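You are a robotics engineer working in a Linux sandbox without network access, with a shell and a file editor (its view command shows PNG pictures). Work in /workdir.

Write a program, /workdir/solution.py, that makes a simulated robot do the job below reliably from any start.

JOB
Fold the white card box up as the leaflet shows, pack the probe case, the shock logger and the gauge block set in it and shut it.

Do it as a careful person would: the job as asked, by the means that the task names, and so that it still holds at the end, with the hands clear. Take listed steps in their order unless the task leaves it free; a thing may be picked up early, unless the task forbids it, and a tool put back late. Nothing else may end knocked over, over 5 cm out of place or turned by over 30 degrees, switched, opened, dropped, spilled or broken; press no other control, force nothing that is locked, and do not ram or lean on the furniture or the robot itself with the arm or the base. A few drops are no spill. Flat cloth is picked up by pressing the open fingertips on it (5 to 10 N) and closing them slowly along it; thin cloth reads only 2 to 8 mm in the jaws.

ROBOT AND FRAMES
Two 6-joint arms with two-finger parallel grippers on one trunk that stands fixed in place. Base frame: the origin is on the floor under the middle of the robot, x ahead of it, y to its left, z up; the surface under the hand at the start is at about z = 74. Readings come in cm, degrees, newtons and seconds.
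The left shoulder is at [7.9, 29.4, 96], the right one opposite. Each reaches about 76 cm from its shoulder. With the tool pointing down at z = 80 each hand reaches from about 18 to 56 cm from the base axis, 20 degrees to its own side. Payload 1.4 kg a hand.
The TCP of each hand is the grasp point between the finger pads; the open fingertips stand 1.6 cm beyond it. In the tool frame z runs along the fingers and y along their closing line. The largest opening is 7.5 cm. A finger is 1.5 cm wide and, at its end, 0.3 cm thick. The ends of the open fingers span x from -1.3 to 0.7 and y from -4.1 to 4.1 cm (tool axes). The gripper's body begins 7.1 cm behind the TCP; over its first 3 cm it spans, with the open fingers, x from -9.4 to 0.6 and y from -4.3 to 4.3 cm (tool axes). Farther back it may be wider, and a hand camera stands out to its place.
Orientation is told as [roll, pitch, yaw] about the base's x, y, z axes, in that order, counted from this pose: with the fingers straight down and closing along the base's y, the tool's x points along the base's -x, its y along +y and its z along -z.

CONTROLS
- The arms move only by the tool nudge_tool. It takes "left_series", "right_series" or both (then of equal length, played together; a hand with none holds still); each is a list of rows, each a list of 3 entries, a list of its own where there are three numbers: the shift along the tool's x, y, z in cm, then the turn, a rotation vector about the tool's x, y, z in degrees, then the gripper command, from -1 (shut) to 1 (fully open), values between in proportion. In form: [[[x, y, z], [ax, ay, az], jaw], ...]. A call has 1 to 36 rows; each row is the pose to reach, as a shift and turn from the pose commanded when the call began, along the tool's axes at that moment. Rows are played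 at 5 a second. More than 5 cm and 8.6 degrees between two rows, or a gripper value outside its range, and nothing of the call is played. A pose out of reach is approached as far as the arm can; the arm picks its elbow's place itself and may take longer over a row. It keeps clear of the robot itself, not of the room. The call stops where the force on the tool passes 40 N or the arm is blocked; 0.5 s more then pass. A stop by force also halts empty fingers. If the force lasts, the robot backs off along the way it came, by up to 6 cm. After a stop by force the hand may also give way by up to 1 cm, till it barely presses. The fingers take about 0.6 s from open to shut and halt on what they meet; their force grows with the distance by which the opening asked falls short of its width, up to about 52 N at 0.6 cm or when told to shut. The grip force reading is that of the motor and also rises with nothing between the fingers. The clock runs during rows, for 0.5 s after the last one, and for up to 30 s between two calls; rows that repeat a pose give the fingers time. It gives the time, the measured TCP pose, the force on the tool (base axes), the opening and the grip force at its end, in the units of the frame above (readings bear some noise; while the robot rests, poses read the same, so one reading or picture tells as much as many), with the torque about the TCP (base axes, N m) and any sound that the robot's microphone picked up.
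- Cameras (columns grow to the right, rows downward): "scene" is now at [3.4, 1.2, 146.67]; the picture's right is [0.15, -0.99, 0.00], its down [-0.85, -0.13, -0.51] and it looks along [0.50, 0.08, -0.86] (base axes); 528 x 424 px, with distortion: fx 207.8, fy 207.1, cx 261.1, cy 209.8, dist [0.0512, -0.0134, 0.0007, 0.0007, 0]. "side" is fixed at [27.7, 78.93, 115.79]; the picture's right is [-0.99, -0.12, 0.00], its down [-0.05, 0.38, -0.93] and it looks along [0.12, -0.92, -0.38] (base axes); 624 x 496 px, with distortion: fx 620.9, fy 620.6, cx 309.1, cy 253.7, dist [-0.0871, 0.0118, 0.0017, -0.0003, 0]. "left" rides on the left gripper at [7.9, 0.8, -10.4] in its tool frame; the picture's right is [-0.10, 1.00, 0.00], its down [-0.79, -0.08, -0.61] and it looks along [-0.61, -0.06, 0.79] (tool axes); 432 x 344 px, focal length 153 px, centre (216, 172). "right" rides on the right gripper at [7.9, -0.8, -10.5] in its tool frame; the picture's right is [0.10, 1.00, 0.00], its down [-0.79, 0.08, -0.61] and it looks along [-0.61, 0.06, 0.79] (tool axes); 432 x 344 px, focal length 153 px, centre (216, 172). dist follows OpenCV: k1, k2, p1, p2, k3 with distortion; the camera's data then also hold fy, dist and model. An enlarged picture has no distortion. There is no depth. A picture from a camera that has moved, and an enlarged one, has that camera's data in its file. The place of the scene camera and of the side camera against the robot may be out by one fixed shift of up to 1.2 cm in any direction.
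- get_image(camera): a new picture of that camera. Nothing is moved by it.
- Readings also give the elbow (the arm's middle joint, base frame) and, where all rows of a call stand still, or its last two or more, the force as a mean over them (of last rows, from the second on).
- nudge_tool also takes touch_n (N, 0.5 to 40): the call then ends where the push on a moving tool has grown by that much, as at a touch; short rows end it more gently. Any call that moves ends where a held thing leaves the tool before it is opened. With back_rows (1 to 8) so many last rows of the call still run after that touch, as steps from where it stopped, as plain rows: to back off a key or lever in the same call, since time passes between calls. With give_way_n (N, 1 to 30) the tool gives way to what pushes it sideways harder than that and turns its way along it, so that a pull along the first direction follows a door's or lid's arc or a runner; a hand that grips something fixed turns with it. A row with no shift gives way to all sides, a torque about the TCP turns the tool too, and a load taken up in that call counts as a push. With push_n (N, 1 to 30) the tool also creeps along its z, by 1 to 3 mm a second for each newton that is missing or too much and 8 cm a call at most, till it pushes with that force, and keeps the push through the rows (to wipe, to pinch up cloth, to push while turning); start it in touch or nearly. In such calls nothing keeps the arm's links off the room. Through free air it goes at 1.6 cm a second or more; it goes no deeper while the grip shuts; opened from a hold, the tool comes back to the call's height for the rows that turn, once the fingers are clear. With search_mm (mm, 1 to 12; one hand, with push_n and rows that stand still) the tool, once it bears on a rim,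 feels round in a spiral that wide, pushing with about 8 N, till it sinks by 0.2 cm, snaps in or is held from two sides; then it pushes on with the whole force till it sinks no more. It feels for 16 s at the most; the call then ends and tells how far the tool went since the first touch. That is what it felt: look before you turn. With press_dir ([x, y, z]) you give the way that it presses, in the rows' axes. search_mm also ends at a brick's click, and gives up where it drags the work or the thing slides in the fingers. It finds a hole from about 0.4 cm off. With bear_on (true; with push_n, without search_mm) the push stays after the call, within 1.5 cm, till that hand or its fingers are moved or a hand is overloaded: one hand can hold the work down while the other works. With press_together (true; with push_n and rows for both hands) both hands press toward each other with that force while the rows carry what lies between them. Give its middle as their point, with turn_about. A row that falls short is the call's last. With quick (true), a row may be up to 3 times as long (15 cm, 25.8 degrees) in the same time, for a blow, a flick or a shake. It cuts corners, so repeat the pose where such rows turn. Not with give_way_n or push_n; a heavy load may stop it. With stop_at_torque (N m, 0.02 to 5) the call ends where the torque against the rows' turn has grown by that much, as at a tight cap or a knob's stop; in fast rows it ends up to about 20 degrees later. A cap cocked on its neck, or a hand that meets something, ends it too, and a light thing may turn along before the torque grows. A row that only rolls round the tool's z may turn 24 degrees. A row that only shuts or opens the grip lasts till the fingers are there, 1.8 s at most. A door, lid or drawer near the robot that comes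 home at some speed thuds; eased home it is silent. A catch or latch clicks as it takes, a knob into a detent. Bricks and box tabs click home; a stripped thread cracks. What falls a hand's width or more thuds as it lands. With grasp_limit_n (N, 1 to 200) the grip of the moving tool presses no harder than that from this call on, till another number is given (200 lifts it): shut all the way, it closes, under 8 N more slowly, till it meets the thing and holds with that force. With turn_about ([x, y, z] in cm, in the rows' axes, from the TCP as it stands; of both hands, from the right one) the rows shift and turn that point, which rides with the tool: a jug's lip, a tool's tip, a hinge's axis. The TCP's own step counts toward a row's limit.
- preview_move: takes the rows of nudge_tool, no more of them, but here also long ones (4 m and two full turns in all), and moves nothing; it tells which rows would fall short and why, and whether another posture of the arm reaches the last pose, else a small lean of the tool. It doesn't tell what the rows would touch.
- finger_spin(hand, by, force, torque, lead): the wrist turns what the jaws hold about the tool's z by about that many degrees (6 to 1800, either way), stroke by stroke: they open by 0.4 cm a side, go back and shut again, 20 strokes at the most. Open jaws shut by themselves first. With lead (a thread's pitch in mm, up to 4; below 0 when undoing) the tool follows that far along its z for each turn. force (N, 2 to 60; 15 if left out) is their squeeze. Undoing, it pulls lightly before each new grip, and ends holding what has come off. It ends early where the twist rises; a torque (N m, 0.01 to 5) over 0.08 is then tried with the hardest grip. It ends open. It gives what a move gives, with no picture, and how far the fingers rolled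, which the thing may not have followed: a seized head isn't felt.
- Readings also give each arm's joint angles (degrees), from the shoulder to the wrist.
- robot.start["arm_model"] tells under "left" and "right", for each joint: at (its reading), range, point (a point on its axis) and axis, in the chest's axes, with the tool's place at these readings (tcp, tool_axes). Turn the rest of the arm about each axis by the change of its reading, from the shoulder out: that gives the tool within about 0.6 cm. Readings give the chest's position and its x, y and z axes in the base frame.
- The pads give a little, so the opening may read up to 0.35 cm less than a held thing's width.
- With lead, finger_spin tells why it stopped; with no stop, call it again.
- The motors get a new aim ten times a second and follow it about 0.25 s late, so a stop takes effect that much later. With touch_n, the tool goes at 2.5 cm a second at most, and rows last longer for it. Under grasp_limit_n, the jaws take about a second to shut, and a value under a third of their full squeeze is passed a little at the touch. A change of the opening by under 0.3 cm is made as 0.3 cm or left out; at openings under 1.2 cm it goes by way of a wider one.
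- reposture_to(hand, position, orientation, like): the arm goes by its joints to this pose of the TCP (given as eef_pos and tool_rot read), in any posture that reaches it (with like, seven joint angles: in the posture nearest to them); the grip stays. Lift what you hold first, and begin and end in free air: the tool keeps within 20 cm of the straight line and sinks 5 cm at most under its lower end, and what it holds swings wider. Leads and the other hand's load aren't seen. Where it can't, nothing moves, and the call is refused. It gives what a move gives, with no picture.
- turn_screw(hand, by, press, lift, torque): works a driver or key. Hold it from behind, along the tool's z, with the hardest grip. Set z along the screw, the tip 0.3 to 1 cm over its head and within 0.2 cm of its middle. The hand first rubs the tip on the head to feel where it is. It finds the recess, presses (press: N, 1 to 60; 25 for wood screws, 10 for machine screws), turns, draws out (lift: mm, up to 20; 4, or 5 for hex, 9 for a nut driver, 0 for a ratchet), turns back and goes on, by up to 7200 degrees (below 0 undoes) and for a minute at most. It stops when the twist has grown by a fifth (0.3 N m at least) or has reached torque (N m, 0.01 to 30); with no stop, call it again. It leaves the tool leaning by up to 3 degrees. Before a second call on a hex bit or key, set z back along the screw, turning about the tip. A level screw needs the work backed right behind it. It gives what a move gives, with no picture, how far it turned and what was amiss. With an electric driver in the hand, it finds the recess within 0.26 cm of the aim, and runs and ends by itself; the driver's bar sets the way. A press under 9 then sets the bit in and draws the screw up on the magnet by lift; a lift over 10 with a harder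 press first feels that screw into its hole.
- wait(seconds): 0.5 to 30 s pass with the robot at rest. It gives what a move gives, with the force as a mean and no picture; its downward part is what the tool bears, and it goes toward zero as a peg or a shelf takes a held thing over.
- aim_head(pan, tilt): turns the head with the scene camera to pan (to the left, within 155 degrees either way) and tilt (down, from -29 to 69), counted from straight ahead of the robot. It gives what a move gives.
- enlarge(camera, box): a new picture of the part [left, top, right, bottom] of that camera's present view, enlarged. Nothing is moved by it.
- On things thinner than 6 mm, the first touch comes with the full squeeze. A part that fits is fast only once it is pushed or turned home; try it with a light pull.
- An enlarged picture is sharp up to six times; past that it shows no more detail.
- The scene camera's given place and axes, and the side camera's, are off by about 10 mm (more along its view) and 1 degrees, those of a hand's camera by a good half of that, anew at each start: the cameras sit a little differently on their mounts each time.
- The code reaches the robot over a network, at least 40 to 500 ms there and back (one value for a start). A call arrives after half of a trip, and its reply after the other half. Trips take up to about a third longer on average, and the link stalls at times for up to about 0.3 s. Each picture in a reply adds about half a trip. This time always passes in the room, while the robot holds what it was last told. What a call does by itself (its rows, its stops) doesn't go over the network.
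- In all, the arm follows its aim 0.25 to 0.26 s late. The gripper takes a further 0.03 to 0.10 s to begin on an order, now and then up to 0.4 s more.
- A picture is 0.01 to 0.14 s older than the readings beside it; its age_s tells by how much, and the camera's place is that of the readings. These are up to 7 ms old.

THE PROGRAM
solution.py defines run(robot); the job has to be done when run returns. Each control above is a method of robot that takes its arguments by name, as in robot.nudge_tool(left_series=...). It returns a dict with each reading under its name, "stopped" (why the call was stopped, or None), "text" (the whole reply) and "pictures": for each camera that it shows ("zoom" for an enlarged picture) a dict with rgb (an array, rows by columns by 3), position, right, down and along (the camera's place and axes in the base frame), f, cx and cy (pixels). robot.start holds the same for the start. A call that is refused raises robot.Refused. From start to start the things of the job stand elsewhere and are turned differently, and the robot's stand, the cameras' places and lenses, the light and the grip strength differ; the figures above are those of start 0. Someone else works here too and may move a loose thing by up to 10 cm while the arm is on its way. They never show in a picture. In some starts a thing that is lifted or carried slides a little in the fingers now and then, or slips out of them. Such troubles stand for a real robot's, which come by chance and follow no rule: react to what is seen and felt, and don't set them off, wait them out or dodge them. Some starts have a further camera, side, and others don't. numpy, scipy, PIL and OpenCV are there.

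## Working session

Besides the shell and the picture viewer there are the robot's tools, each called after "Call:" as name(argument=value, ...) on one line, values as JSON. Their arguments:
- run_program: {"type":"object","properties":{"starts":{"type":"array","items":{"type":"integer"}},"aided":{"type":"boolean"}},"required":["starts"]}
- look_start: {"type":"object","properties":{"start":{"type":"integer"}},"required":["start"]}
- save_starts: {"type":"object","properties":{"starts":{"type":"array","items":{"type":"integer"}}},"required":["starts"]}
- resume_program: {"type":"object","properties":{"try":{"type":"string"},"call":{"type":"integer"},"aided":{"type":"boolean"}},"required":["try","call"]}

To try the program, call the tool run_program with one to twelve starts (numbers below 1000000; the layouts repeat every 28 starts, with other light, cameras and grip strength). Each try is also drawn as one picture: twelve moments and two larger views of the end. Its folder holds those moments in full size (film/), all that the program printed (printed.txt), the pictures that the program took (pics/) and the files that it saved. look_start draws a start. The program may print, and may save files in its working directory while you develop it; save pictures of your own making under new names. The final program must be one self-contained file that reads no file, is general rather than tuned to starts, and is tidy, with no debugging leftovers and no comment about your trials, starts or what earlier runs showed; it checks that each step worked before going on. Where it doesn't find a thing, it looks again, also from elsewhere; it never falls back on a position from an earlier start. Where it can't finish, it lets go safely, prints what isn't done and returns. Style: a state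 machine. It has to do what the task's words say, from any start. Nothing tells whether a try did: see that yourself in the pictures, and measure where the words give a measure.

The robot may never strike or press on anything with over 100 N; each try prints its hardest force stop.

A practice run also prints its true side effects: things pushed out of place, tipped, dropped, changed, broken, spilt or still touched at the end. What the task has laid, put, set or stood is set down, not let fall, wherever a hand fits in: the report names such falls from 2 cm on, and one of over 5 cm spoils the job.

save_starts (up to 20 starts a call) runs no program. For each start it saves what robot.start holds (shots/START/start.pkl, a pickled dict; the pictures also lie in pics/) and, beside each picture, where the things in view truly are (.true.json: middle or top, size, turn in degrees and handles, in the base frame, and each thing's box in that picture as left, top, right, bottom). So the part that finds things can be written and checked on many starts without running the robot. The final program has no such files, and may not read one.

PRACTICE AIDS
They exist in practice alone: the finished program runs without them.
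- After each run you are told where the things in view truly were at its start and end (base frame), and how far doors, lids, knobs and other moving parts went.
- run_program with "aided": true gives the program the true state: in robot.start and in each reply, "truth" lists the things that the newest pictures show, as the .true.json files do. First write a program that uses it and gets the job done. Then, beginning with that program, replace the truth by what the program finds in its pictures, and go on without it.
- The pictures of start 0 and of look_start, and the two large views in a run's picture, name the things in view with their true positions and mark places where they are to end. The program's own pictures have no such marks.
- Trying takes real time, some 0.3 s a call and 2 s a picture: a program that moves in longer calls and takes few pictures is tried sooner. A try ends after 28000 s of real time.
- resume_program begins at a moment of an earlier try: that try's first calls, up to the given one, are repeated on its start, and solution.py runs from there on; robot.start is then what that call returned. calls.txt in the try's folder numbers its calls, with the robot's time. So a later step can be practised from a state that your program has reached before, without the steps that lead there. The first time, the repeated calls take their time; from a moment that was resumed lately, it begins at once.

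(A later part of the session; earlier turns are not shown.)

```bash
cd /workdir; cat src/e_fold.py src/f_lid.py
```

```text
# ---------------------------------------------------------------- flaps that lie flat

class Straddle:
    """The right hand across a crease: one fingertip pins the card, the other works on the flap."""

    # Place along the crease, width of the flap, side of the camera, pitch, room inside the crease.
    FLAPS = {"side": (-2.5, 4.9, (-1, 0, 0), 0, 5.2), "wing": (-22, 4.07, (-1, 0, 0), 0, 5.2),
             "top": (1.5, 5.23, (0, 1, 0), 10, 3.8), "flap": (3, 4.05, (0, 1, 0), 0, 5.2)}
    PRESS = 18.0

    def __init__(self, rig, name):
        self.rig, self.name, self.arm = rig, name, rig.arms["right"]
        along, self.width, across, self.pitch, self.room = self.FLAPS[name.rstrip("+-")]
        self.out, self.across = vec(*PANELS[name][2], 0), vec(*across)
        self.origin = crease(name)[0] * (1, 1, 0) + along * np.abs(self.across)
        self.outer = np.sign(np.cross(-UP, self.across) @ self.out)

    def pose(self, inset, height, roll, opening):
        tip = self.origin - inset * self.out + (height + 0.2 * sind(max(roll, 0)) + 0.55 * sind(self.pitch)) * UP
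        down = sind(roll) * self.out - cosd(roll) * UP
        return aim(tip, cosd(self.pitch) * down - sind(self.pitch) * self.across, self.across,
                   vec(0, -self.outer * opening / 2, 1.6))

    def extremes(self):
        return [("right", self.pose(OPEN - self.width - 0.7, CARD, -2.3, OPEN), OPEN),
                ("right", self.pose(3.0, CARD, 34, 5.0), 5.0)]

    def pinned(self, inset, roll, opening, jaw, share=0.0):
        """A stop that presses the inner tip down; `share` of the load goes to the outer one."""
        point = vec(0, self.outer * opening * (share - 0.5), 1.6)
        return self.pose(inset, CARD, roll, opening), jaw, -self.PRESS * UP, point

    def inset(self):
        tip = vec(0, -self.outer * self.arm.opening / 2, 1.6)
        return (self.origin - apply(self.rig.local("right"), tip)) @ self.out

    def angle(self):
        """How steeply the flap stands, from its crease to its edge."""
        poses = panel_poses(self.rig.estimate.angles())
        last = "inner" if self.name == "top" else self.name
        edge = apply(inverse(poses[PANELS[self.name][0]]) @ poses[last],
                     self.origin + self.width * self.out + CARD / 2 * UP) - self.origin
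        return max(np.degrees(np.arctan2(edge[2] - CARD / 2, edge @ self.out)), 0.0)

    def hover(self, bounds=None):
        self.rig.travel("right", self.pose(min(6.0, self.room), 7.5, 0, OPEN), OPEN, 7.5)
        self.rig.look("right", bounds and {self.name: bounds})

    def stroke(self, least):
        """Straddle the flap, squeeze it down to the opening `least` and roll about the inner tip, once."""
        rig, angle = self.rig, self.angle()
        flat = angle < 4
        reach = self.width * cosd(angle)
        inset = min(4.4, self.room, OPEN - reach - (0.7 if flat else 1.1))
        start = -2.3 if angle < 20 else 0.0
        end, squeeze = (25.0, 18.0) if flat else (38.0, 11.0)
        above = self.pose(inset, 0.8 + self.width * sind(angle), start, OPEN)
        rig.move("right", [(raised(above, 2), OPEN), (above, OPEN)], 2.0)
        rig.trim("right")
        rig.look("right")
        down = self.pinned(inset, start, OPEN, OPEN, 0.25 * flat)
        rig.move("right", [(self.pose(inset, CARD, start, OPEN), OPEN), down], 0.8)
        inset = self.inset()
        span = inset + reach
        first = least and least + 0.7
        stops = [(down[0], first, *down[2:]), self.pinned(inset, start, first or span, first, 0.25 * flat)]
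        for roll in np.linspace(start, end, int((end - start) / 7.5) + 2)[1:]:
            jaw = np.interp(roll, (start, end), (first, least))
            stops.append(self.pinned(inset, roll, jaw or span - 1.5 * (roll / 38) ** 2, jaw))
        whole = rig.move("right", stops + stops[-1:], 3.0, grasp_limit_n=squeeze)
        if whole and not least and angle > 18 and self.arm.opening > 1:
            inset = self.inset()
            rig.move("right", [self.pinned(inset, end, opening, 0) for opening in (3.5, 2.5) + (1.5,) * 5],
                     3.0, grasp_limit_n=30)
        inset, opening = self.inset(), self.arm.opening
        rig.move("right", [(self.pose(inset, 0.6, end, opening), opening)] * 2
                 + [(self.pose(inset, 0.9, end, OPEN), OPEN)] * 3
                 + [(self.pose(inset + 1.5, 5.0, end * 0.7, OPEN), OPEN)], 3.0)
        rig.disturb(0.7, 2.0)

    def fold(self, goal, least=0.0):
        """Stroke after stroke, until the flap stays at an angle."""
        self.hover()
        for _ in range(10):
            if self.angle() >= goal:
                return
            first = self.angle()
            self.stroke(least)
            self.hover((max(0, first - 9), 111))
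        raise Trouble("the %s does not rise" % self.name)

    def overbend(self, crush, dwell):
        """Push a steep flap over and hold it hard there, so that it springs back to upright only."""
        rig, radius, first = self.rig, self.width - 1.0, self.angle()

        def pushing(angle, force=0.0, slant=0.0, off=0.0):
            roll = np.interp(angle, (80, 125), (0, 6))
            reach, height = (radius * vec(cosd(angle), sind(angle)) + (off + CARD / 2) * vec(sind(angle), -cosd(angle))
                             - OPEN * vec(cosd(roll), sind(roll)))
            return (self.pose(-reach, height + CARD / 2 - 0.2 * sind(roll), roll, OPEN), OPEN,
                    -force * (cosd(slant) * UP + sind(slant) * self.out), vec(0, self.outer * OPEN / 2, 1.6))

        start = pushing(first, off=1.2)[0]
        rig.travel("right", raised(start, 2), OPEN, 7.5)
        rig.look("right")
        rig.move("right", [(start, OPEN)] + [pushing(angle, 3 * (angle - first) / (135 - first), 180 - angle)
                                             for angle in np.linspace(first, 135, 6)], 0.7)
        for stop in crush:
            rig.move("right", [pushing(*stop)] * 2, 0.6)
        DBG("crushed")
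        rig.wait(dwell)
        rig.move("right", [pushing(angle) for angle in (135, 120, 100, 80)] + [(raised(pushing(70)[0], 4), OPEN)], 1.0)
        rig.disturb(0.3, 1.0)
        for ear in riders(self.name)[1:]:
            rig.estimate.expect(ear, -18, 8)
        self.hover((57, 114))


# ---------------------------------------------------------------- holding the work

def on_card(x, azimuth, lean):
    return leaning(vec(x, 0, CARD), azimuth, lean, azimuth)


def hold(rig, hand, pose, force):
    """Press both fingertips on the card."""
    rig.travel(hand, raised(pose, 7), 6.0)
    rig.look(hand)
    rig.travel(hand, raised(pose, 1.5), 6.0, 0)
    rig.look(hand)
    rig.move(hand, [(pose, 6.0), (pose, 6.0, -force * UP)], 0.8)
    if apply(rig.local(hand), TIP)[2] > 1.6:
        raise Trouble("the %s hand did not get down on the card" % hand)


def across_front(spot, lean, pitch, point=TIP, along=2.5):
    """Tool pose that closes across the front wall, with `point` at a spot (x, z) of its section."""
    turn = rot((0, 1, 0), lean) @ rot((-1, 0, 0), pitch)
    return aim(vec(spot[0], along, spot[1]), turn @ -UP, turn @ vec(0, 1, 0), point)


def on_front(height):
    return across_front((7.8, height), 0, 25, along=0)


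def grip_front(rig):
    """Take the finished front wall between the left fingers."""
    rig.travel("left", on_front(7), 4.5)
    rig.look("left")
    rig.move("left", [(on_front(2), 4.5)] * 2 + [(on_front(2), 0)] * 3 + [(on_front(2), 0, -6 * UP)], 1.5)
    rig.disturb(0.4, 2)
    if not 0.5 < rig.arms["left"].opening < 1.4:
        raise Trouble("the front wall is not in the grip")


# ---------------------------------------------------------------- ears

# For each ear: its angle, the camera's azimuth and the tool's lean (slopes in x and y).
EAR_ATTITUDES = {
    "front ear+": ((0, -2, 0.58, 0.22), (35, -35, 0.6, 0.0), (85, 5, 0.95, 0.05), (115, 20, 0.8, 0.0),
                   (155, 25, 0.45, -0.15)),
    "front ear-": ((0, 8, 0.85, 0.0), (40, 45, 0.8, 0.35), (90, 0, 0.95, 0.1), (115, -20, 0.85, 0.2),
                   (155, -25, 0.55, 0.35)),
    "back ear+": ((0, 15, -0.05, 0.25), (45, 45, -0.2, 0.2), (90, 88, -0.3, 0.0), (120, 80, -0.3, -0.12),
                  (155, 70, -0.25, -0.15)),
    "back ear-": ((-25, 175, -0.25, 0.0), (0, 170, -0.3, -0.15), (45, 135, -0.4, 0.05), (90, 90, -0.3, 0.2),
                  (120, 60, -0.2, 0.25), (155, 30, -0.1, 0.28)),
}


def blade_contact(turn, direction, dip):
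    """The point of the shut fingers, from their tip, that leads in a direction, up to a height above it."""
    t = np.linspace(0, 4, 17)
    edges = [np.c_[x, s * y, -t] for x, y in ((0.6 + 0 * t, 0.27 + 0.155 * t), (-0.55 - 0.93 * t, 0.3 + 0 * t))
             for s in (1, -1)]
    points = np.vstack(edges) @ turn.T
    points = points[points[:, 2] <= dip]
    lead = points @ direction
    weights = np.exp((lead - lead.max()) / 0.15)
    middle = weights @ points / weights.sum()
    return middle + direction * (lead.max() - middle @ direction)


def at_ear(rig, name, angle, clearance=0.0):
    """Pose of the shut fingers low against the outer face of an ear that stands at an angle."""
    end, side = np.sign(PANELS[name][1][0]), 1 if name.endswith("+") else -1
    ear = panel_poses({**rig.estimate.angles(), name: angle})[name]
    rows = np.array(EAR_ATTITUDES[name], float)
    camera, *lean = (np.interp(angle, rows[:, 0], column) for column in rows.T[1:])
    attitude = aim(np.zeros(3), -vec(*lean, 1), heading(camera))
    spot = apply(ear, vec(end * (EAR_X + 4.5), side * (FLOOR_Y + 1.15), -clearance))
    return rigid(None, spot - blade_contact(attitude[:3, :3], ear[:3, 2], 1.2) * (1, 1, 0)) @ attitude


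def fold_ear(rig, hand, name, final):
    """Sweep an ear of a standing side inward, and let it set well past square."""
    def pose(angle, clearance=0.0):
        return at_ear(rig, name, angle, clearance)

    rig.travel(hand, raised(pose(rig.angle(name), 1.2), 6), 0, 8)
    rig.look(hand)
    first = rig.angle(name)
    sweep = [(pose(angle), 0) for angle in np.arange(final, first, -12)[::-1]]
    rig.move(hand, [(raised(pose(first, 1.2), 4), 0), (pose(first, 1.2), 0)] + sweep + [(pose(final, -0.4), 0)], 1.2)
    DBG(name)
    rig.wait(12)
    rig.move(hand, [(pose(angle), 0) for angle in (125, 105, 90, 78)] + [(raised(pose(75), 7), 0)], 1.5)
    rig.disturb(0.3, 1)
    rig.look(hand, {name: (-15, 111)})


# ---------------------------------------------------------------- the front wall

# Angles of the front wall, its top and the inner wall, and the push on that.
LIFT = ((25, 8, 45, 2), (45, 10, 48, 2), (65, 12, 50, 2), (85, 14, 52, 2.5), (94, 20, 58, 3.5), (94, 28, 64, 4))
# The same angles, the push's lever, the tool's lean, the play behind the front wall, the push and the backing force.
ROLL = ((75, 35, 12, 3.0, 45, 1, 0, 0), (90, 42, 14, 3.0, 45, 1, 2, 0), (91, 58, 26, 3.2, 43, 0.6, 3, 0),
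        (91, 68, 32, 3.5, 39, 0.2, 4, 1), (90, 75, 40, 3.7, 33, 0, 4, 2), (90, 80, 50, 3.7, 27, 0, 4, 4),
        (90, 83, 62, 3.7, 20, 0, 4, 5), (90, 85, 75, 3.7, 11, 0, 4, 6))


def on_inner(rig, front, top, inner, radius, off=0.0):
    """Place (x, z) on the inner wall's outer face, and the way that a push there goes."""
    pose = panel_poses({**rig.estimate.angles(), "front": front, "top": top, "inner": inner})["inner"]
    return apply(pose, vec(INNER_X + radius, 0, -off))[[0, 2]], pose[:3, 2]


def watch_front(rig, shapes):
    """Find out in which of these shapes (angles of front wall, top and inner wall) the front has come to rest."""
    rig.travel("left", across_front((12.5, 11.5), 10, 20), OPEN, 0)
    rig.tell("left", [dict(zip(("front", "top", "inner"), shape)) for shape in shapes])


def lift_front(rig):
    """Push the front wall up by its raised inner wall, and bend that level."""
    def stop(spot, push=np.zeros(3)):
        return across_front(spot, 45, 20), 0, push

    rig.travel("left", stop((20.5, 8))[0], 0)
    rig.look("left")
    rig.move("left", [stop((20, 3.5))])
    rig.trim("left")
    rig.move("left", [stop((19, 1.3)), stop((16.8, 1.3), vec(-1, 0, 0.7)), stop((15.4, 2.6), vec(-1.5, 0, 1))], 0.8)
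    for *angles, force in LIFT:
        spot, way = on_inner(rig, *angles, 3.2, 0.25)
        rig.move("left", [stop(spot, force * way)], 0.8)
    DBG("lifted")
    rig.wait(2)
    rig.move("left", [stop((6.5, 8)), stop((10, 9.5))], 1.5)
    rig.disturb(0.2, 0.7)
    watch_front(rig, ((48, 40, 4), (20, 26, 3), (2, 24, 3)))


def roll_front(rig):
    """Roll the inner wall over the ears with one fingertip, backed by the other, and squeeze the two flat."""
    def rolling(front, top, inner, lever, lean, off, press, backing):
        spot, way = on_inner(rig, front, top, inner, lever)
        outward = vec(sind(front), -cosd(front))
        depth = (vec(FLOOR_X, CARD / 2) - spot) @ outward + CARD / 2 + off
        opening = max(depth / (vec(cosd(lean), -sind(lean)) @ outward), 0.8)
        tip = vec(0, -opening / 2, 1.6)
        return across_front(spot, lean, 20, tip), opening, press * way - vec(backing, 0, 0), tip

    def low(lean, opening, down):
        return across_front((7.8 - 0.15 * opening, 1.6), lean, 20), opening, vec(-3, 0, -down)

    spot = on_inner(rig, *(rig.angle(name) for name in ("front", "top", "inner")), 2.6)[0]
    start = across_front(spot, 45, 20, vec(0, -2, 1.6))
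    rig.travel("left", rigid(None, (3, 0, 2)) @ start, 4.0, 0)
    rig.move("left", [(rigid(None, (2, 0, 0)) @ start, 4.0), (start, 4.0)], 0.8)
    for step in ROLL:
        rig.move("left", [rolling(*step)] * 2, 0.6)
        DBG("roll %d" % (step[1] + step[2]))
    for down in (2, 7, 7):
        rig.move("left", [low(3, 2.7, down)] * 4 + [low(0, 1.3, 0)] * 4 + [low(0, 0, 0)] * 5, 0.8)
        DBG("squeezed")
        if rig.arms["left"].opening > 1.25:
            rig.move("left", [low(lean, 0, 0) for lean in (-5, 10, -5, 10, 0) for _ in range(3)], 0.8)
            DBG("rocked hard")
        if rig.arms["left"].opening < 1.25:
            return True
    return False


def seat_tabs(rig):
    """From the squeeze: keep the inner wall against the ears with one pad, and draw it down until its tabs click."""
    held, shut = rig.local("left"), rig.arms["left"].opening
    loose = rigid(None, (0.5, 0, 0)) @ held
    for outward in (5, 8, 3):
        rig.move("left", [(held, 0, vec(outward, 0, 0))] * 3 + [(loose, shut + 1, vec(outward, 0, 0))] * 4, 0.8)
        DBG("loose")
        rig.move("left", [(loose, shut + 1, vec(outward, 0, -down)) for down in (4, 8, 12) for _ in range(3)], 0.8)
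        DBG("drawn")
        if rig.clicks >= 2:
            return True
        rig.move("left", [(loose, shut + 1)] * 2 + [(held, 0)] * 5, 0.8)
    return False


def regrip_front(rig):
    low = across_front((7.8, 1.8), 0, 20)
    rig.travel("left", raised(low, 5.5), 4, 8)
    rig.look("left")
    rig.move("left", [(low, 4)] * 2 + [(low, 0)] * 5, 1.5)


def press_top(rig):
    """Press the top of the doubled wall down with both fingertips, to bring its tabs home."""
    top = leaning(vec(7.6, 0, 5.4), 0, 5, 0)
    rig.travel("left", raised(top, 2), 3.0, 8)
    rig.look("left")
    rig.move("left", [(top, 3.0, -force * UP) for force in (0, 4, 8, 12, 16, 20) for _ in range(3)], 0.6)
    DBG("pressed")
    rig.let_go("left")


# ---------------------------------------------------------------- the lid

def on_lid(rig, back, lid, radius, off=0.3):
    """A spot on the middle line of the lid's outer face, and the way that a push there goes."""
    pose = panel_poses({**rig.estimate.angles(), "back": back, "lid": lid})["lid"]
    return apply(pose, vec(LID_X - radius, 0, -off)), pose[:3, 2]


def at_flap(rig, back, lid, clear=0.0):
    flap = panel_poses({**rig.estimate.angles(), "back": back, "lid": lid})["flap"]
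    return aim(apply(flap, vec(FLAP_X - 1.8 - clear, 3.0, CARD / 2)), flap[:3, 0], vec(0, 1, 0))


def lift_lid(rig):
    """Take the standing flap and lift the lid by it, far enough to get a finger under it afterwards."""
    rig.travel("right", at_flap(rig, 0, 0, 5), 4)
    rig.look("right")
    rig.move("right", [(at_flap(rig, 0, 0), 4)] * 2 + [(at_flap(rig, 0, 0), 0)] * 3, 1.5, grasp_limit_n=20)
    rig.move("right", [(at_flap(rig, *angles), 0, UP) for angles in ((8, 5), (18, 6), (28, 6), (38, 6))], 1.5)
    DBG("lid lifted")
    rig.wait(2)
    rig.move("right", [(at_flap(rig, 28, 4), 0), (at_flap(rig, 18, 0), 0)], 1.5)
    rig.move("right", [(at_flap(rig, 18, 0), 4)] * 3 + [(at_flap(rig, 18, 0, 6), 4)], 2.0, grasp_limit_n=200)
    rig.disturb(0.2, 0.7)
    rig.look("right", {"back": (0, 45)})


def behind(spot, lean):
    return leaning(spot + vec(0, 3, 0), 147, lean, 57)


def get_behind_lid(rig):
    """Bring the shut right fingers down beyond the lid's end, to where they can get under it."""
    spot = on_lid(rig, rig.angle("back"), rig.angle("lid"), 13)[0]
    low = vec(spot[0], 0, max(1.5, spot[2] - 3))
    rig.travel("right", behind(vec(low[0] - 5, 0, spot[2] + 9), 20), 0, spot[2] + 9)
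    rig.move("right", [(behind(low + vec(-7, 0, 4.5), 55), 0)])
    rig.trim("right")
    rig.move("right", [(behind(low + vec(-5, 0, 1), 55), 0), (behind(low, 55), 0)], 1.5)


def raise_back(rig):
    """Push the lid up from behind until the back wall stands against its ears."""
    get_behind_lid(rig)
    path = [(back, 6) for back in np.linspace(rig.angle("back") + 10, 92, 6)] + [(92, 18)]
    rig.move("right", [(behind(spot, 55), 0, way) for spot, way in (on_lid(rig, *angles, 13) for angles in path)], 1.5)
    DBG("back up")
    rig.wait(8)
    rig.move("right", [(behind(on_lid(rig, back, 0, 13)[0], 55), 0) for back in (80, 65, 50, 38, 28)]
             + [(behind(vec(-33, 0, 11), 45), 0)], 2.0)


def shoehorn(lean, depth):
    """Stop at which the fingers straddle the front wall, the inner one lying on its top as a ramp."""
    opening = (1.1 + sind(lean)) / cosd(lean) + 0.3
    tip = vec(7.2, 5.25) - depth * vec(sind(lean), cosd(lean))
    return across_front(tip, lean, 20, vec(0, -opening / 2, 1.6), 0.5), opening


def watch_lid(rig, shapes):
    """Find out in which of these shapes (angles of back wall, lid and flap) the lid has come to rest."""
    rig.travel("left", across_front((10, 11), 30, 20, along=0.5), OPEN)
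    rig.tell("left", [dict(zip(("back", "lid", "flap"), shape)) for shape in shapes])


def shut_lid(rig):
    """Push the lid over with the right hand while a left finger leads its flap inside the front wall."""
    def push(*path, step=0.7):
        stops = []
        for back, lid, force in path:
            spot, way = on_lid(rig, back, lid, 11)
            stops.append((behind(spot - vec(0, 1.5, 0), np.interp(lid, (0, 90), (55, 35))), 0, force * way))
        rig.move("right", stops, step)

    rig.travel("left", raised(shoehorn(45, 1.0)[0], 3), 4.0)
    rig.look("left")
    rig.move("left", [(shoehorn(45, 1.0)[0], 4.0)] + [shoehorn(45, 1.0)] * 2, 1.0)
    push((55, 0, 1), (70, 4, 1), (90, 10, 1), (90, 30, 1), (90, 45, 1), (90, 55, 1), (90, 63, 1), step=1.5)
    DBG("ajar")
    rig.move("left", [shoehorn(lean, 1.0) for lean in (35, 25)], 1.0)
    push((90, 68, 2), (90, 73, 3), (90, 78, 3), (90, 81, 3))
    DBG("flap in")
    rig.move("left", [(shoehorn(lean, depth)[0], 3.0) for lean, depth in ((25, 1), (35, 0.3), (40, -1), (45, -6))], 0.7)
    push((90, 86, 3), (90, 90, 3), (90, 90, 4))
    DBG("lid down")
    rig.wait(2)
    rig.let_go("right", height=10)


# ---------------------------------------------------------------- the goods

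GRASP_HEIGHT = 0.75  # of the fingertips over the bottom of the goods


def over_goods(place, lean, tilt):
    """Pose that grasps goods at a place (x, y, azimuth), leaning along them and tilted across them."""
    turn = rot(heading(place[2]), tilt) @ rot(heading(place[2] + 90), lean)
    return aim(vec(place[0], place[1], TABLE + 0.4 + GRASP_HEIGHT), turn @ -UP, turn @ heading(place[2]))


def choose_grasp(rig, place, opening):
    """The most upright grasp (base frame) that the left arm can take clear of its stand, and its lean."""
    options = [(abs(tilt) + 0.3 * abs(lean - 30) + 4 * (sind(place[2] + flip) < -0.3), flip, lean, tilt)
               for flip in (0, 180) for lean in (30, 38, 22) for tilt in range(-30, 31, 5)]
    for _, flip, lean, tilt in sorted(options):
        pose = over_goods((place[0], place[1], place[2] + flip), lean, tilt)
        points = np.vstack([hand_points(raised(pose, lift), opening) for lift in (0, 6)])
        if (stand_clearance(points).min() > 0 and rig.plan.clearance("tall", points).min() > 0
                and rig.reaches("left", [pose, raised(pose, 7)])):
            return pose, lean
    raise Trouble("the goods lie out of reach")


def spot_goods(rig, name):
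    view = rig.picture("left")
    return sight_goods(view, view.camera, name)


def pick(rig, name, place):
    """Take one of the goods, which lay at about this place. Gives the lean of the hand along it."""
    width = GOODS[name][1]
    opening = min(width + 2.6, OPEN)
    for height in (7, 3, 3, 3):
        pose, lean = choose_grasp(rig, place, opening)
        rig.travel("left", raised(inverse(rig.box()) @ pose, height), opening, 8)
        seen = spot_goods(rig, name)
        if seen is None:
            raise Trouble("the %s is not where it was" % name)
        moved, place = np.linalg.norm(seen[:2] - place[:2]), seen
        if height < 7 and moved < 1:
            break
    pose, lean = choose_grasp(rig, place, opening)
    pose = inverse(rig.box()) @ pose
    rig.move("left", [(raised(pose, 2.5), opening)] + [(pose, opening)] * 2 + [(pose, 0)] * 3, 1.5, grasp_limit_n=40)
    if abs(rig.arms["left"].opening - width) > 0.7:
        raise Trouble("the %s is not in the grip" % name)
    return lean


def put(rig, name, lean, place):
    """Carry what the left hand holds to a place (x, y) on the box's floor and set it down."""
    width, arm = GOODS[name][1], rig.arms["left"]
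    pose = leaning(vec(place[0], place[1], CARD + GRASP_HEIGHT), 0, lean, 0)
    rows = rig.journey("left", rig.box() @ raised(pose, 6), 0, 7.5)
    if not rig.play({"left": rows}, carrying=True) or arm.opening < width - 0.7:
        raise Trouble("the %s slipped from the grip" % name)
    rig.trim("left")
    rig.glance("left")
    rig.move("left", [(raised(pose, 5), 0), (pose, 0), (pose, 0, -2 * UP)], 1.0, carrying=True)
    DBG("put")
    rig.let_go("left", max(arm.opening, width) + 0.6)
    rig.disturb(0.4, 1.5)
```

```bash
cd /workdir; cat src/g_place.py src/h_job.py; cat dev/x.py; cat dev/lk.py; cat dev/tr.sh dev/lg.sh
```

```text
# ---------------------------------------------------------------- where the blank has to lie

HOLD_SIDES = on_card(16, 20, 25)
HOLD_FRONT = on_card(-5.5, 180, 37)
HOLD_LID = on_card(2, 0, 33)
BEST_PLACE = planar(40, -11.5, TABLE, 90)


def hand_points(pose, opening):
    return apply(pose, np.vstack(hand_hulls(opening) + WRIST_HULLS))


def stand_clearance(points):
    """How far points (base frame) are from the room that the robot keeps round its own stand."""
    return np.maximum(points[..., 0] - 20, points[..., 2] - 92)


def demands(rig, step):
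    """The far-flung (hand, pose, opening) of a step, and how much the left and the right arm's posture matter."""
    if step in ("side+", "side-"):
        return Straddle(rig, step).extremes() + [("left", HOLD_SIDES, 6)], (0.3, 0.5)
    if step in EAR_ATTITUDES:
        hand = "left" if step.startswith("front") else "right"
        poses = [(hand, at_ear(rig, step, angle, 1), 0) for angle in (-20, 40, 90, 150)]
        if hand == "left":
            return poses + [("right", HOLD_FRONT, 6)], (0.7, 0.2)
        return poses + [("left", on_front(2), 1)], (0.4, 0.5)
    if step == "top":
        return Straddle(rig, step).extremes(), (0.2, 0.4)
    if step == "front":
        spots = (((19, 1.3), 45), ((4.5, 5), 45), ((7.8, 1.2), -8))
        return [("left", across_front(spot, lean, 20), 4) for spot, lean in spots] + [("right", HOLD_FRONT, 6)], (1.2, 0.2)
    if step in ("wing+", "wing-", "flap"):
        return Straddle(rig, step).extremes() + [("left", HOLD_LID, 6)], (0.4, 0.6)
    poses = [("right", behind(vec(*spot), lean), 0) for *spot, lean in ((-33, 0, 2.5, 55), (-6, 0, 18, 55), (2, 0, 6, 35))]
    poses += [("left", leaning(vec(0, y, 7), 0, 30, 0), 5) for y in (-5, 5)]
    return poses + [("left", HOLD_LID, 6), ("left", shoehorn(25, 1)[0], 2)], (0.7, 0.5)


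def card_points(angles):
    names, points, _ = edge_samples(1.5)
    poses = panel_poses(angles)
    return np.array([apply(poses[name], point) for name, point in zip(names, points)])


def crowding(rig, places, card, hands, margin):
    """For each place (x, y, yaw): by how much the card and the hands would come too near to anything."""
    def placed(points):
        c, s = cosd(places[:, 2:]), sind(places[:, 2:])
        x, y, z = points.T
        return np.stack(np.broadcast_arrays(places[:, :1] + c * x - s * y, places[:, 1:2] + s * x + c * y, z + TABLE), -1)

    plan, both = rig.plan, np.vstack([card, hands])
    floor = np.c_[rectangle(-FLOOR_X, FLOOR_X, -FLOOR_Y, FLOOR_Y), np.zeros(4)]
    rooms = [plan.clearance("tray", placed(both[both[:, 2] < 1.6])) - 0.3,
             plan.clearance("tall", placed(both)) - 0.5 + 0.45 * both[:, 2],
             plan.clearance("edge", placed(floor)) - 0.5,
             placed(card)[..., 0] - 12]
    if len(hands):
        rooms.append(stand_clearance(placed(hands)))
    return sum(np.maximum(margin - room.min(axis=1), 0) for room in rooms)


def standing_sides(rig):
    return [s for s, name in ((1, "side+"), (-1, "side-")) if rig.angle(name) > 70]


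def choose_place(rig, step):
    """A better place (x, y, yaw) for the blank during a step, or None if it lies well enough; and its cost."""
    poses, weights = demands(rig, step)
    card = card_points(rig.estimate.angles())
    hands = np.vstack([hand_points(pose, opening) for _, pose, opening in poses])
    here = rig.estimate.mean[Estimate.BOX]
    yaws, care, toll = (np.arange(66, 109., 3), 1.0, 0.0) if standing_sides(rig) else (here[2:], 0.5, 0.3)

    def costs(places, margin):
        total = 5 * crowding(rig, places, card, hands, margin) + toll * np.linalg.norm(places[:, :2] - here[:2], axis=1)
        for hand, weight in zip(HANDS, weights):
            base = rig.arms[hand].chain.points[0]
            x, y = (base[:2] - places[:, :2]).T
            c, s = cosd(places[:, 2]), sind(places[:, 2])
            best = apply(inverse(BEST_PLACE), base)
            total += care * weight * np.hypot(c * x + s * y - best[0], c * y - s * x - best[1])
        return total

    def reachable(x, y, yaw):
        return all(rig.reaches(hand, [planar(x, y, TABLE, yaw) @ pose], 2) for hand, pose, _ in poses)

    grid = np.stack(np.meshgrid(np.arange(30, 48.), np.arange(-26, -5.), yaws), -1).reshape(-1, 3)
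    goal = next((place for place in grid[np.argsort(costs(grid, 0.8))[:150]] if reachable(*place)), None)
    now, then = costs(np.array([here, here if goal is None else goal]), 0.0)
    now += 0 if reachable(*here) else 100
    DBG("place %s: %s %.1f -> %s %.1f" % (step, here.round(1), now, goal, then), False)
    return (None, now) if goal is None or now < then + 3 else (goal, then + 3)


def detour(rig, start, goal):
    """Places along a way from one place to another that keeps clear of the tray and the leaflet."""
    card, shares = card_points(rig.estimate.angles()), np.linspace(0, 1, 9)[1:, None]
    ways = [start + shares * (goal - start) + np.sin(np.pi * shares) * vec(x, y, 0)
            for x in range(-6, 7, 2) for y in range(-6, 7, 2)]
    return min(ways, key=lambda way: crowding(rig, way, card, np.zeros((0, 3)), 0.5).sum()
               + 0.15 * np.linalg.norm(way[3, :2] - (start + goal)[:2] / 2))


def handle(rig, places):
    """A pose for the right hand, on a standing side or else on the flat card, that it can keep through some places."""
    poses = [leaning(vec(0, s * FLOOR_Y, 2.2), 180, lean, 180) for s in standing_sides(rig) for lean in (0, 15, 30)]
    poses = poses or [on_card(x, rig.bearing("right", vec(x, 0, 0))[0] + turn, lean)
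                      for x in (-1, -21) for turn in (0, 40, -40, 80, -80) for lean in (15, 33)]

    def lack(pose):
        taken = [place @ raised(pose, lift) for place in places for lift in (6, 0)]
        points = np.vstack([hand_points(each, 4.5) for each in taken])
        room = min(stand_clearance(points).min(), (rig.plan.clearance("tall", points) + 0.45 * (points[:, 2] - TABLE)).min())
        return max(-room, 0) + 100 * (not rig.reaches("right", taken, 1))

    return min(poses, key=lack)


def slide(rig, goal):
    """Slide the blank to a place (x, y, yaw): held by a side, or under the fingertips while it is flat."""
    start, back = rig.estimate.mean[Estimate.BOX].copy(), inverse(rig.box())
    way = [planar(x, y, TABLE, yaw) for x, y, yaw in (start, *detour(rig, start, goal))]
    pose = handle(rig, way[::4])
    opening, press, lift = (0, 0, 0.3) if standing_sides(rig) else (4.5, 10, 0)
    rig.travel("right", raised(pose, 6), 4.5)
    rig.look("right")
    rig.move("right", [(raised(pose, 1), 4.5), (pose, 4.5)] + [(pose, opening, -press * UP)] * 4, 1.2)
    held = rig.local("right")
    poses = [back @ place @ raised(pose, lift) for place in way]
    rig.move("right", [(b, opening, press * (0.6 * unit((b - a)[:3, 3] + 1e-3) - UP)) for a, b in zip(poses, poses[1:])], 1.0)
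    moved = rig.tool("right") @ inverse(held)
    rig.let_go("right", 4.5, 6)
    rig.estimate.mean[Estimate.BOX] = moved[0, 3], moved[1, 3], azimuth_of(moved[:3, 0])
    rig.disturb(0.5 + 0.05 * np.linalg.norm((goal - start)[:2]), 2 + 0.1 * abs(goal[2] - start[2]))
    rig.look("right")


# ---------------------------------------------------------------- the job

CRUSH = {"side": (((137, 8, 35), (140, 13, 30), (143, 17, 27), (148, 21, 25)), 7),
         "wing": (((140, 7, 35), (147, 11, 28)), 6)}


class Job:
    """The state machine. Each state does one step, checks it and gives the next state."""

    TRIES = 4

    def __init__(self, robot):
        self.rig = Rig(robot)
        self.holds = {}
        self.packed = {}

    def run(self):
        state, failures = self.find_blank, {}
        while state:
            DBG(state.__name__, False)
            try:
                state = state()
            except Trouble as trouble:
                DBG("TROUBLE %s" % trouble)
                failures[state] = failures.get(state, 0) + 1
                if failures[state] >= self.TRIES or not any(self.attempt(self.recover) for _ in range(3)):
                    print("Not done from this step on: %s (%s)." % (state.__name__.replace("_", " "), trouble))
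                    break
        self.attempt(self.withdraw)

    # -- helpers

    def release(self, *hands):
        for hand in hands:
            if self.holds.pop(hand, None) is not None:
                self.rig.let_go(hand, max(4.5, self.rig.arms[hand].opening))

    def free(self, hand):
        """Give one hand the whole box to itself."""
        self.release(*HANDS)
        self.rig.park(OTHER[hand])

    def hold(self, hand, pose, force):
        if self.holds.get(hand) != pose.tolist():
            self.free(hand)
            self.holds[hand] = pose.tolist()
            hold(self.rig, hand, pose, force)

    def place_for(self, step):
        for _ in range(3):
            goal = choose_place(self.rig, step)[0]
            if goal is None:
                return
            self.free("right")
            slide(self.rig, goal)

    def survey(self):
        """Find the box, the tray and the leaflet from above, then the box again with the right hand's camera."""
        rig, estimate = self.rig, self.rig.estimate
        rig.plan = Plan(rig.overview())
        place, score = rig.plan.find(estimate.angles(), BEST_PLACE[:2, 3])
        DBG("survey %s %.2f" % (place, score), False)
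        if score < 0.4:
            raise Trouble("the box is not in view")
        rig.plan.chart(planar(place[0], place[1], TABLE, place[2]), estimate.angles())
        estimate.mean[Estimate.BOX] = place
        rig.disturb(1.8, 3)
        self.sight("right")
        rig.plan.offset = place[:2] - estimate.mean[:2]

    def sight(self, hand):
        """Look down on the box with one hand, from further spots if need be, and check that hand's camera."""
        rig, calibrated = self.rig, False
        for x, height in ((0, 12), (-3, 16), (3, 10)):
            spot = vec(x + 8 * (hand == "left"), 0, height + 8 * (rig.angle("back") > 20))
            azimuth, distance = rig.bearing(hand, spot)
            rig.travel(hand, leaning(spot, azimuth, np.clip(3 * (distance - 40), 0, 45), azimuth), OPEN, spot[2])
            calibrated = calibrated or rig.calibrate(hand)
            if calibrated and rig.glance(hand) > 0.6:
                return
        raise Lost("the box is not where it was")

    @staticmethod
    def attempt(action):
        try:
            action()
        except Trouble as trouble:
            print("Could not %s: %s." % (action.__name__, trouble))
            return False
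        return True

    def withdraw(self):
        """Take both hands off the work and out of the way."""
        self.holds = {}
        for hand in HANDS:
            if apply(self.rig.local(hand), TIP)[2] < 8:
                self.rig.let_go(hand, min(OPEN, self.rig.arms[hand].opening + 2))
        self.rig.park(*HANDS)

    def recover(self):
        self.withdraw()
        self.survey()

    def raise_flap(self, name, least):
        """Fold a side or a wing up so that it stays at an angle."""
        flap = Straddle(self.rig, name)
        flap.fold(50)
        for _ in range(3):
            if flap.angle() >= least:
                return
            flap.overbend(*CRUSH[name[:-1]])
        if flap.angle() < least - 4:
            raise Trouble("the %s springs back" % name)

    def grip(self):
        if self.holds.get("left") != "front wall":
            self.free("left")
            self.holds["left"] = "front wall"
            grip_front(self.rig)

    def turn_in(self, hand, ear):
        for final in (155, 160, 165):
            fold_ear(self.rig, hand, ear, final)
            if self.rig.angle(ear) >= 84:
                return
        if self.rig.angle(ear) < 80:
            raise Trouble("the %s springs back" % ear)

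    # -- states

    def find_blank(self):
        self.survey()
        self.free("left")
        self.sight("left")
        return self.fold_sides

    def fold_sides(self):
        for name in sorted(("side+", "side-"), key=lambda side: choose_place(self.rig, side)[1] + 2 * (side == "side-")):
            if self.rig.angle(name) < 83:
                self.place_for(name)
                self.hold("left", HOLD_SIDES, 14)
                self.raise_flap(name, 83)
        self.release("left")
        return self.fold_front_ears

    def fold_front_ears(self):
        for ear in ("front ear+", "front ear-"):
            if self.rig.angle(ear) < 84:
                self.place_for(ear)
                self.hold("right", HOLD_FRONT, 14)
                self.turn_in("left", ear)
        self.release("right")
        return self.start_inner_wall

    def start_inner_wall(self):
        self.free("right")
        self.place_for("top")
        Straddle(self.rig, "top").fold(22, 5.2)
        return self.raise_front_wall

    def raise_front_wall(self):
        self.place_for("front")
        if self.rig.angle("front") < 35:
            self.hold("right", HOLD_FRONT, 18)
            lift_front(self.rig)
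        if self.rig.angle("front") < 35:
            raise Trouble("the front wall stays down")
        return self.roll_inner_wall

    def roll_inner_wall(self):
        rig = self.rig
        self.hold("right", HOLD_FRONT, 18)
        if rig.angle("inner") > 90:
            regrip_front(rig)
        locked = (rig.angle("inner") > 90 or roll_front(rig)) and seat_tabs(rig)
        rig.let_go("left", 4.0 if locked else OPEN)
        rig.disturb(0.3, 1)
        if not locked:
            watch_front(rig, ((50, 57, 34), (50, 53, 65), (84, 62, 75), (90, 72, 105)))
            if rig.angle("inner") <= 90:
                raise Trouble("the inner wall does not stay down")
            self.free("left")
            press_top(rig)
        if rig.clicks < 2:
            raise Trouble("the tabs do not click")
        for name, angle in (("front", 89.5), ("top", 85), ("inner", 94), ("side+", 89), ("side-", 89),
                            ("front ear+", 89.5), ("front ear-", 89.5)):
            rig.estimate.expect(name, angle, 0.5)
        self.release("right")
        return self.fold_back_ears

    def fold_back_ears(self):
        for ear in ("back ear+", "back ear-"):
            if self.rig.angle(ear) < 84:
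                self.place_for(ear)
                self.grip()
                self.turn_in("right", ear)
        self.release("left")
        return self.fold_wings_and_flap

    def fold_wings_and_flap(self):
        for name in ("wing+", "wing-"):
            if self.rig.angle(name) < 85:
                self.place_for(name)
                self.hold("left", HOLD_LID, 16)
                self.raise_flap(name, 85)
        self.place_for("flap")
        self.hold("left", HOLD_LID, 16)
        Straddle(self.rig, "flap").fold(50)
        return self.raise_back_wall

    def raise_back_wall(self):
        rig = self.rig
        self.place_for("lid")
        self.hold("left", HOLD_LID, 16)
        for _ in range(3):
            if rig.angle("back") + rig.angle("lid") < 5:
                lift_lid(rig)
        if rig.angle("back") + rig.angle("lid") < 5:
            raise Trouble("the lid stays flat")
        raise_back(rig)
        self.free("left")
        watch_lid(rig, ((43, 6), (25, 4), (8, 3)))
        if rig.angle("back") < 30:
            raise Trouble("the back wall stays down")
        return self.pack

    def pack(self):
        rig = self.rig
        self.free("left")
        for name, place in (("gauge block set", (0.3, -5.1)), ("shock logger", (0.3, 5.3)), ("probe case", (-0.3, 0.2))):
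            if name not in self.packed:
                lean = pick(rig, name, self.find_goods(name))
                put(rig, name, lean, place)
                rig.look("left")
                seen = spot_goods(rig, name)
                if seen is None or np.linalg.norm(apply(inverse(rig.box()), vec(*seen[:2], 0))[:2] - place) > 1.5:
                    raise Trouble("the %s is not in its place" % name)
                self.packed[name] = seen
        return self.shut

    def find_goods(self, name):
        """Look for one of the goods in the survey's picture, then with the left hand's camera."""
        rig = self.rig
        seen = sight_goods(rig.plan.view, rig.plan.view.reported, name)
        if seen is not None:
            return seen - (*rig.plan.offset, 0)
        for x, y in ((38, 18), (48, 18), (36, 2), (30, 20)):
            rig.travel("left", inverse(rig.box()) @ leaning(vec(x, y, TABLE + 16), 160, 15, 160), OPEN, 16)
            seen = spot_goods(rig, name)
            if seen is not None:
                return seen
        raise Trouble("the %s is not in view" % name)

    def shut(self):
        rig = self.rig
        get_behind_lid(rig)
        shut_lid(rig)
        rig.disturb(0.5, 2)
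        rig.park("right")
        rig.wait(5)
        watch_lid(rig, ((88, 93, 88), (88, 72, 70), (52, 52, 70), (45, 25, 70)))
        DBG("end")
        if rig.angle("back") + rig.angle("lid") < 175:
            raise Trouble("the lid stands open")
        return None


def run(robot):
    Job(robot).run()


# ---- experiment helpers
import pickle, base64, zlib
np.set_printoptions(precision=2,suppress=True,linewidth=200)
LOG=open('log.txt','w')
def say(*a): print(*a,file=LOG); LOG.flush()
SHORT={'right side':'side+','left side':'side-','right front ear':'front ear+','left front ear':'front ear-','right back ear':'back ear+','left back ear':'back ear-','front wall':'front','wall top':'top','inner wall':'inner','back wall':'back','lid':'lid','lid flap':'flap','right lid wing':'wing+','left lid wing':'wing-'}
ABB={'side+':'s+','side-':'s-','front ear+':'fe+','front ear-':'fe-','back ear+':'be+','back ear-':'be-','front':'F','top':'T','inner':'I','back':'B','lid':'L','flap':'fl','wing+':'w+','wing-':'w-'}
class Spy:
    def __init__(s,robot): s.rb=robot; s.start=robot.start; s.Refused=robot.Refused; s.T={}; s.t=0; s.n=0; s.fresh=set(); s.see(robot.start); s.pics={}
    def see(s,r):
        if r.get('truth'): s.fresh=set()
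        for t in r.get('truth') or []:
            n=t['name'].replace('white card box ',''); s.T[SHORT.get(n,n)]=t; s.fresh.add(SHORT.get(n,n))
        s.t=r.get('t',s.t)
    def __getattr__(s,n):
        def f(**k):
            r=getattr(s.rb,n)(**k); s.n+=1; s.see(r); s.pics.update(r.get('pictures') or {})
            m=[l for l in r.get('text','').split('\n') if not l.startswith(('t:','left_','right_','chest','head pan','taken','stops so far','left joints allow','right joints allow','truth')) and 'times; it has' not in l and 'as much as was asked' not in l and l.strip()]
            if m: say('   >> #%d'%s.n,' / '.join(m)[:200])
            return r
        return f
def ang(g,names=None):
    T=g.robot.T; A=g.estimate.angles(); x,y,yaw=g.estimate.mean[:3]
    if 'white card box' not in T: return 'box %.1f %.1f y%d | '%(x,y,yaw)+' '.join('%s=%d'%(ABB[n],round(A[n])) for n in (names or HINGES) if abs(A[n])>1.5)
    b=T['white card box']
    return 'box %.1f %.1f y%d t%d (%+.1f %+.1f %+d)| '%(*b['centre'][:2],b['yaw']%360-90,b['tilt'],x-b['centre'][0],y-b['centre'][1],round(wrap(yaw-b['yaw']+90)))+' '.join('%s=%d%s%s'%(ABB[n],round(T[n]['now']),'' if n in g.robot.fresh else '?','(%d)'%round(A[n]) if abs(A[n]-T[n]['now'])>3 else '') for n in (names or HINGES) if n in T and (abs(T[n]['now'])>2.5 or abs(A[n])>3))

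import copy,time,traceback
CHEAT=False; STOP=None; PICS=True; JOB=[None]; DUMP=open('looks.pkl','wb'); T0=time.time()
def tbox(g):
    b=g.robot.T.get('white card box')
    return planar(*b['centre'][:2],74,b['yaw']-90) if b else g.box()
def hand(g,h):
    a=g.arms[h]; L=inverse(tbox(g))@g.tool(h); return '%s %s %s w%.1f g%.0f F%s'%(h[0],*(np.round(apply(L,vec(0,k*a.opening/2,1.6)),1) for k in (1,-1)),a.opening,a.grip,np.round(a.force@g.box()[:3,:3]).astype(int))
def armstate(g): return {h:{k:copy.deepcopy(v) for k,v in a.__dict__.items() if k!='chain'} for h,a in g.arms.items()}
_picture=Rig.picture
def picture(g,h):
    v=_picture(g,h); E=g.estimate
    pickle.dump(dict(n=g.robot.n,hand=h,arms=armstate(g),mean=E.mean.copy(),cov=E.cov.copy(),slack=E.slack.copy(),unknown=getattr(g,'unk','goods'),T=dict(g.robot.T),fresh=set(g.robot.fresh),
        by=[f.name for f in traceback.extract_stack()[-7:-1] if f.name not in ('glance','look','_look')]),DUMP); DUMP.flush(); g.unk='goods'
    return v
Rig.picture=picture
_glance=Rig.glance
def glance(g,h,unknown=None):
    g.unk=unknown; r=_glance(g,h,unknown); say('%d #%d look %s m%.2f'%(g.robot.t,g.robot.n,h[0],r),ang(g))
    return cheat(g,r)
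_tell=Rig.tell
def tell(g,h,shapes):
    g.unk=None; _tell(g,h,shapes); say('   told',ang(g)); cheat(g,0)
Rig.tell=tell
def cheat(g,r):
    if CHEAT:
        for n in HINGES:
            if n in g.robot.fresh and abs(g.angle(n)-g.robot.T[n]['now'])>2: g.estimate.expect(n,g.robot.T[n]['now'],1.0)
    return r
Rig.glance=glance
_sight_goods=sight_goods
def sight_goods(view,camera,name):
    r=_sight_goods(view,camera,name); t=JOB[0].rig.robot.T.get(name)
    if t: say('   goods',name,t['centre'],t['yaw'],t['tilt'],'err',None if r is None else (np.round(r[:2]-t['centre'][:2],1),round((r[2]-t['yaw']+90)%180-90)))
    return r
class Stop(Exception): pass
def save(job,tag):
    g=job.rig; P=copy.copy(g.plan)
    if P is not None:
        P.view=copy.copy(P.view); P.view.rgb=P.view.rgb.astype(np.uint8); P.view.light=P.view.tone=P.rgb=P.wood=P.pale=None; P.view=P.view.__dict__; P.maps={k:m.astype(np.float16) for k,m in P.maps.items()}; P=P.__dict__
    d=dict(arms=armstate(g),E=g.estimate.__dict__,start=g.robot.start0,n=g.robot.n,T=g.robot.T,plan=P,clicks=g.clicks,job={k:v for k,v in job.__dict__.items() if k!='rig'},state=tag)
    open('ck_%s.b64'%tag,'wb').write(base64.b64encode(zlib.compress(pickle.dumps(d)))); say('== checkpoint',tag,'call',g.robot.n,'t',int(g.robot.t),'real',int(time.time()-T0))
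def DBG(text,picture=True):
    job=JOB[0]; g=job.rig
    if not picture and hasattr(Job,text):
        if text not in job.__dict__.setdefault('seen_states',[]): job.seen_states.append(text); save(job,text)
        else: say('== again',text)
        if text==STOP: raise Stop()
        return
    if picture and PICS:
        g.robot.get_image(camera='scene')
        say('%d #%d %s:'%(g.robot.t,g.robot.n,text),*(hand(g,h) for h in HANDS if apply(g.local(h),TIP)[2]<20),ang(g).split('|')[1])
    else: say('%d #%d %s'%(g.robot.t,g.robot.n,text))
def begin(robot):
    rb=Spy(robot)
    if not CK:
        rb.start0={k:v for k,v in robot.start.items() if k not in('pictures','truth','text')}; JOB[0]=Job(rb); return JOB[0]
    d=pickle.loads(zlib.decompress(base64.b64decode(CK))); rb.start=rb.start0=d['start']; job=JOB[0]=Job(rb); g=job.rig; rb.n=d['n']; rb.T=d['T']; g.clicks=d['clicks']
    for h,a in g.arms.items(): a.__dict__.update(d['arms'][h])
    g.estimate.__dict__.update(d['E']); job.__dict__.update(d['job']); job.seen_states=[]
    if d['plan']:
        g.plan=Plan.__new__(Plan); g.plan.__dict__.update(d['plan']); v=View.__new__(View); v.__dict__.update(g.plan.view); v.rgb=v.rgb.astype(np.float32); g.plan.view=v
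    job.find_blank=getattr(job,d['state']); return job
def run(robot):
    job=begin(robot)
    try: job.run()
    except Stop: pass
    except Exception: say(traceback.format_exc()); print(traceback.format_exc()[-400:])
    say('real',int(time.time()-T0),'t',int(job.rig.robot.t))
"""offline replay of looks"""
import glob,pickle,zlib,base64,json,time,copy,os
exec(open('/workdir/dev/sv.py').read().split("if __name__")[0])
for f in sorted(glob.glob('/workdir/src/[d-x]_*.py')): exec(open(f).read())
def DBG(*a): pass
class Dummy: pass
def looks(run):
    out=[]; f=open('/workdir/runs/%s/looks.pkl'%run,'rb')
    while True:
        try: out.append(pickle.load(f))
        except EOFError: break
    for h in ('left','right'):
        fs=sorted(glob.glob('/workdir/runs/%s/pics/*_%s.png'%(run,h)),key=lambda f:int(os.path.basename(f).split('_')[0]))[1:]
        own=[d for d in out if d['hand']==h]
        if len(fs)!=len(own): print('count differs',run,h,len(fs),len(own))
        for d,f in zip(own,fs): d['file']=f[:-4]
    for d in out: d['run']=run
    return out
_start={}
def start_of(run):
    if run not in _start:
        f=sorted(glob.glob('/workdir/runs/%s/ck_*.b64'%run))[0]
        import io
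        class U(pickle.Unpickler):
            def find_class(s,m,n):
                try: return super().find_class(m,n)
                except Exception: return object
        _start[run]=U(io.BytesIO(zlib.decompress(base64.b64decode(open(f).read())))).load()['start']
    return _start[run]
def picfile(d):
    return d.get('file')
def setup(d):
    rb=Dummy(); rb.start=start_of(d['run']); g=Rig(rb)
    for h,a in g.arms.items(): a.__dict__.update(copy.deepcopy(d['arms'][h]))
    E=g.estimate; E.mean,E.cov,E.slack=d['mean'].copy(),d['cov'].copy(),d['slack'].copy()
    return g,g.hand_view(d['hand'],loadpic(picfile(d)))
def true_angles(d,E):
    return {n:d['T'][n]['now'] if n in d['T'] else E.angles()[n] for n in HINGES}
def overlay(view,edges,scale=2):
    im=cv2.resize(view.rgb[...,::-1].astype(np.uint8),None,fx=scale,fy=scale,interpolation=cv2.INTER_CUBIC)
    for p,a in zip(edges.pixels,edges.agreement()):
        cv2.circle(im,tuple(((p+0.5)*scale).astype(int).tolist()),1,(0,200,0) if a>0.35 else (0,0,255),-1)
    return im
def truefit(d):
    g,v=setup(d); E=g.estimate
    for n,a in true_angles(d,E).items(): E.expect(n,a,0.5)
    E.loosen(Estimate.ERROR[d['hand']],Estimate.JOINT_ERROR*0.2)
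    m=E.search(v,E.mean,E.widened(1)); m,c,ed=E.refine(v,m,E.mean,E.widened(3))
    return g,v,m,ed
#!/bin/bash
# usage: tr.sh run_prefix : troubles, stops and final state of all starts of a run
for d in /workdir/runs/$1*; do echo "--- $(basename $d)"; grep "TROUBLE\|>>\|again\|tell\|Traceback\|Error\| end:\|^real\|look . m0.[0-5]" $d/log.txt | grep -v "held thing left\|heard: click, click$" | sed 's/; the commanded.*//; s/ l \[.*\] \( \)/ /; s/ r \[.*\] \( \)/ /; s/(the readings.*//; s/approached as far as the arm can//' | sed -E 's/ (s[+-]|fe[+-]|be[+-]|F|T|I)=[-0-9]+\??( |$)/ /g; s/ (s[+-]|fe[+-]|be[+-]|F|T|I)=[-0-9]+\??( |$)/ /g' | cut -c1-${2:-170}; done
#!/bin/bash
# usage: lg.sh run_dir [from_pattern] ; compact log: no look lines except poor ones
awk -v pat="$2" 'pat==""||$0~pat{on=1} on' /workdir/runs/$1/log.txt | python3 -c "
import sys,re
last=''
for l in sys.stdin:
    l=l.rstrip()
    l=re.sub(r'; the commanded pose is now the measured one','',l); l=re.sub(r'array\(\[ *([-\d.]+) *, *([-\d.]+) *,[^]]*\]\)',r'(\1 \2)',l)
    m=re.search(r'look . m([\d.]+)',l)
    if m and float(m.group(1))>${3:-0.5}: continue
    l=re.sub(r' (s[+-]|fe[+-]|be[+-])=-?\d+\??(?![\d(?])','',l) if '${4:-1}'=='1' else l
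    print(l[:200])
"
```

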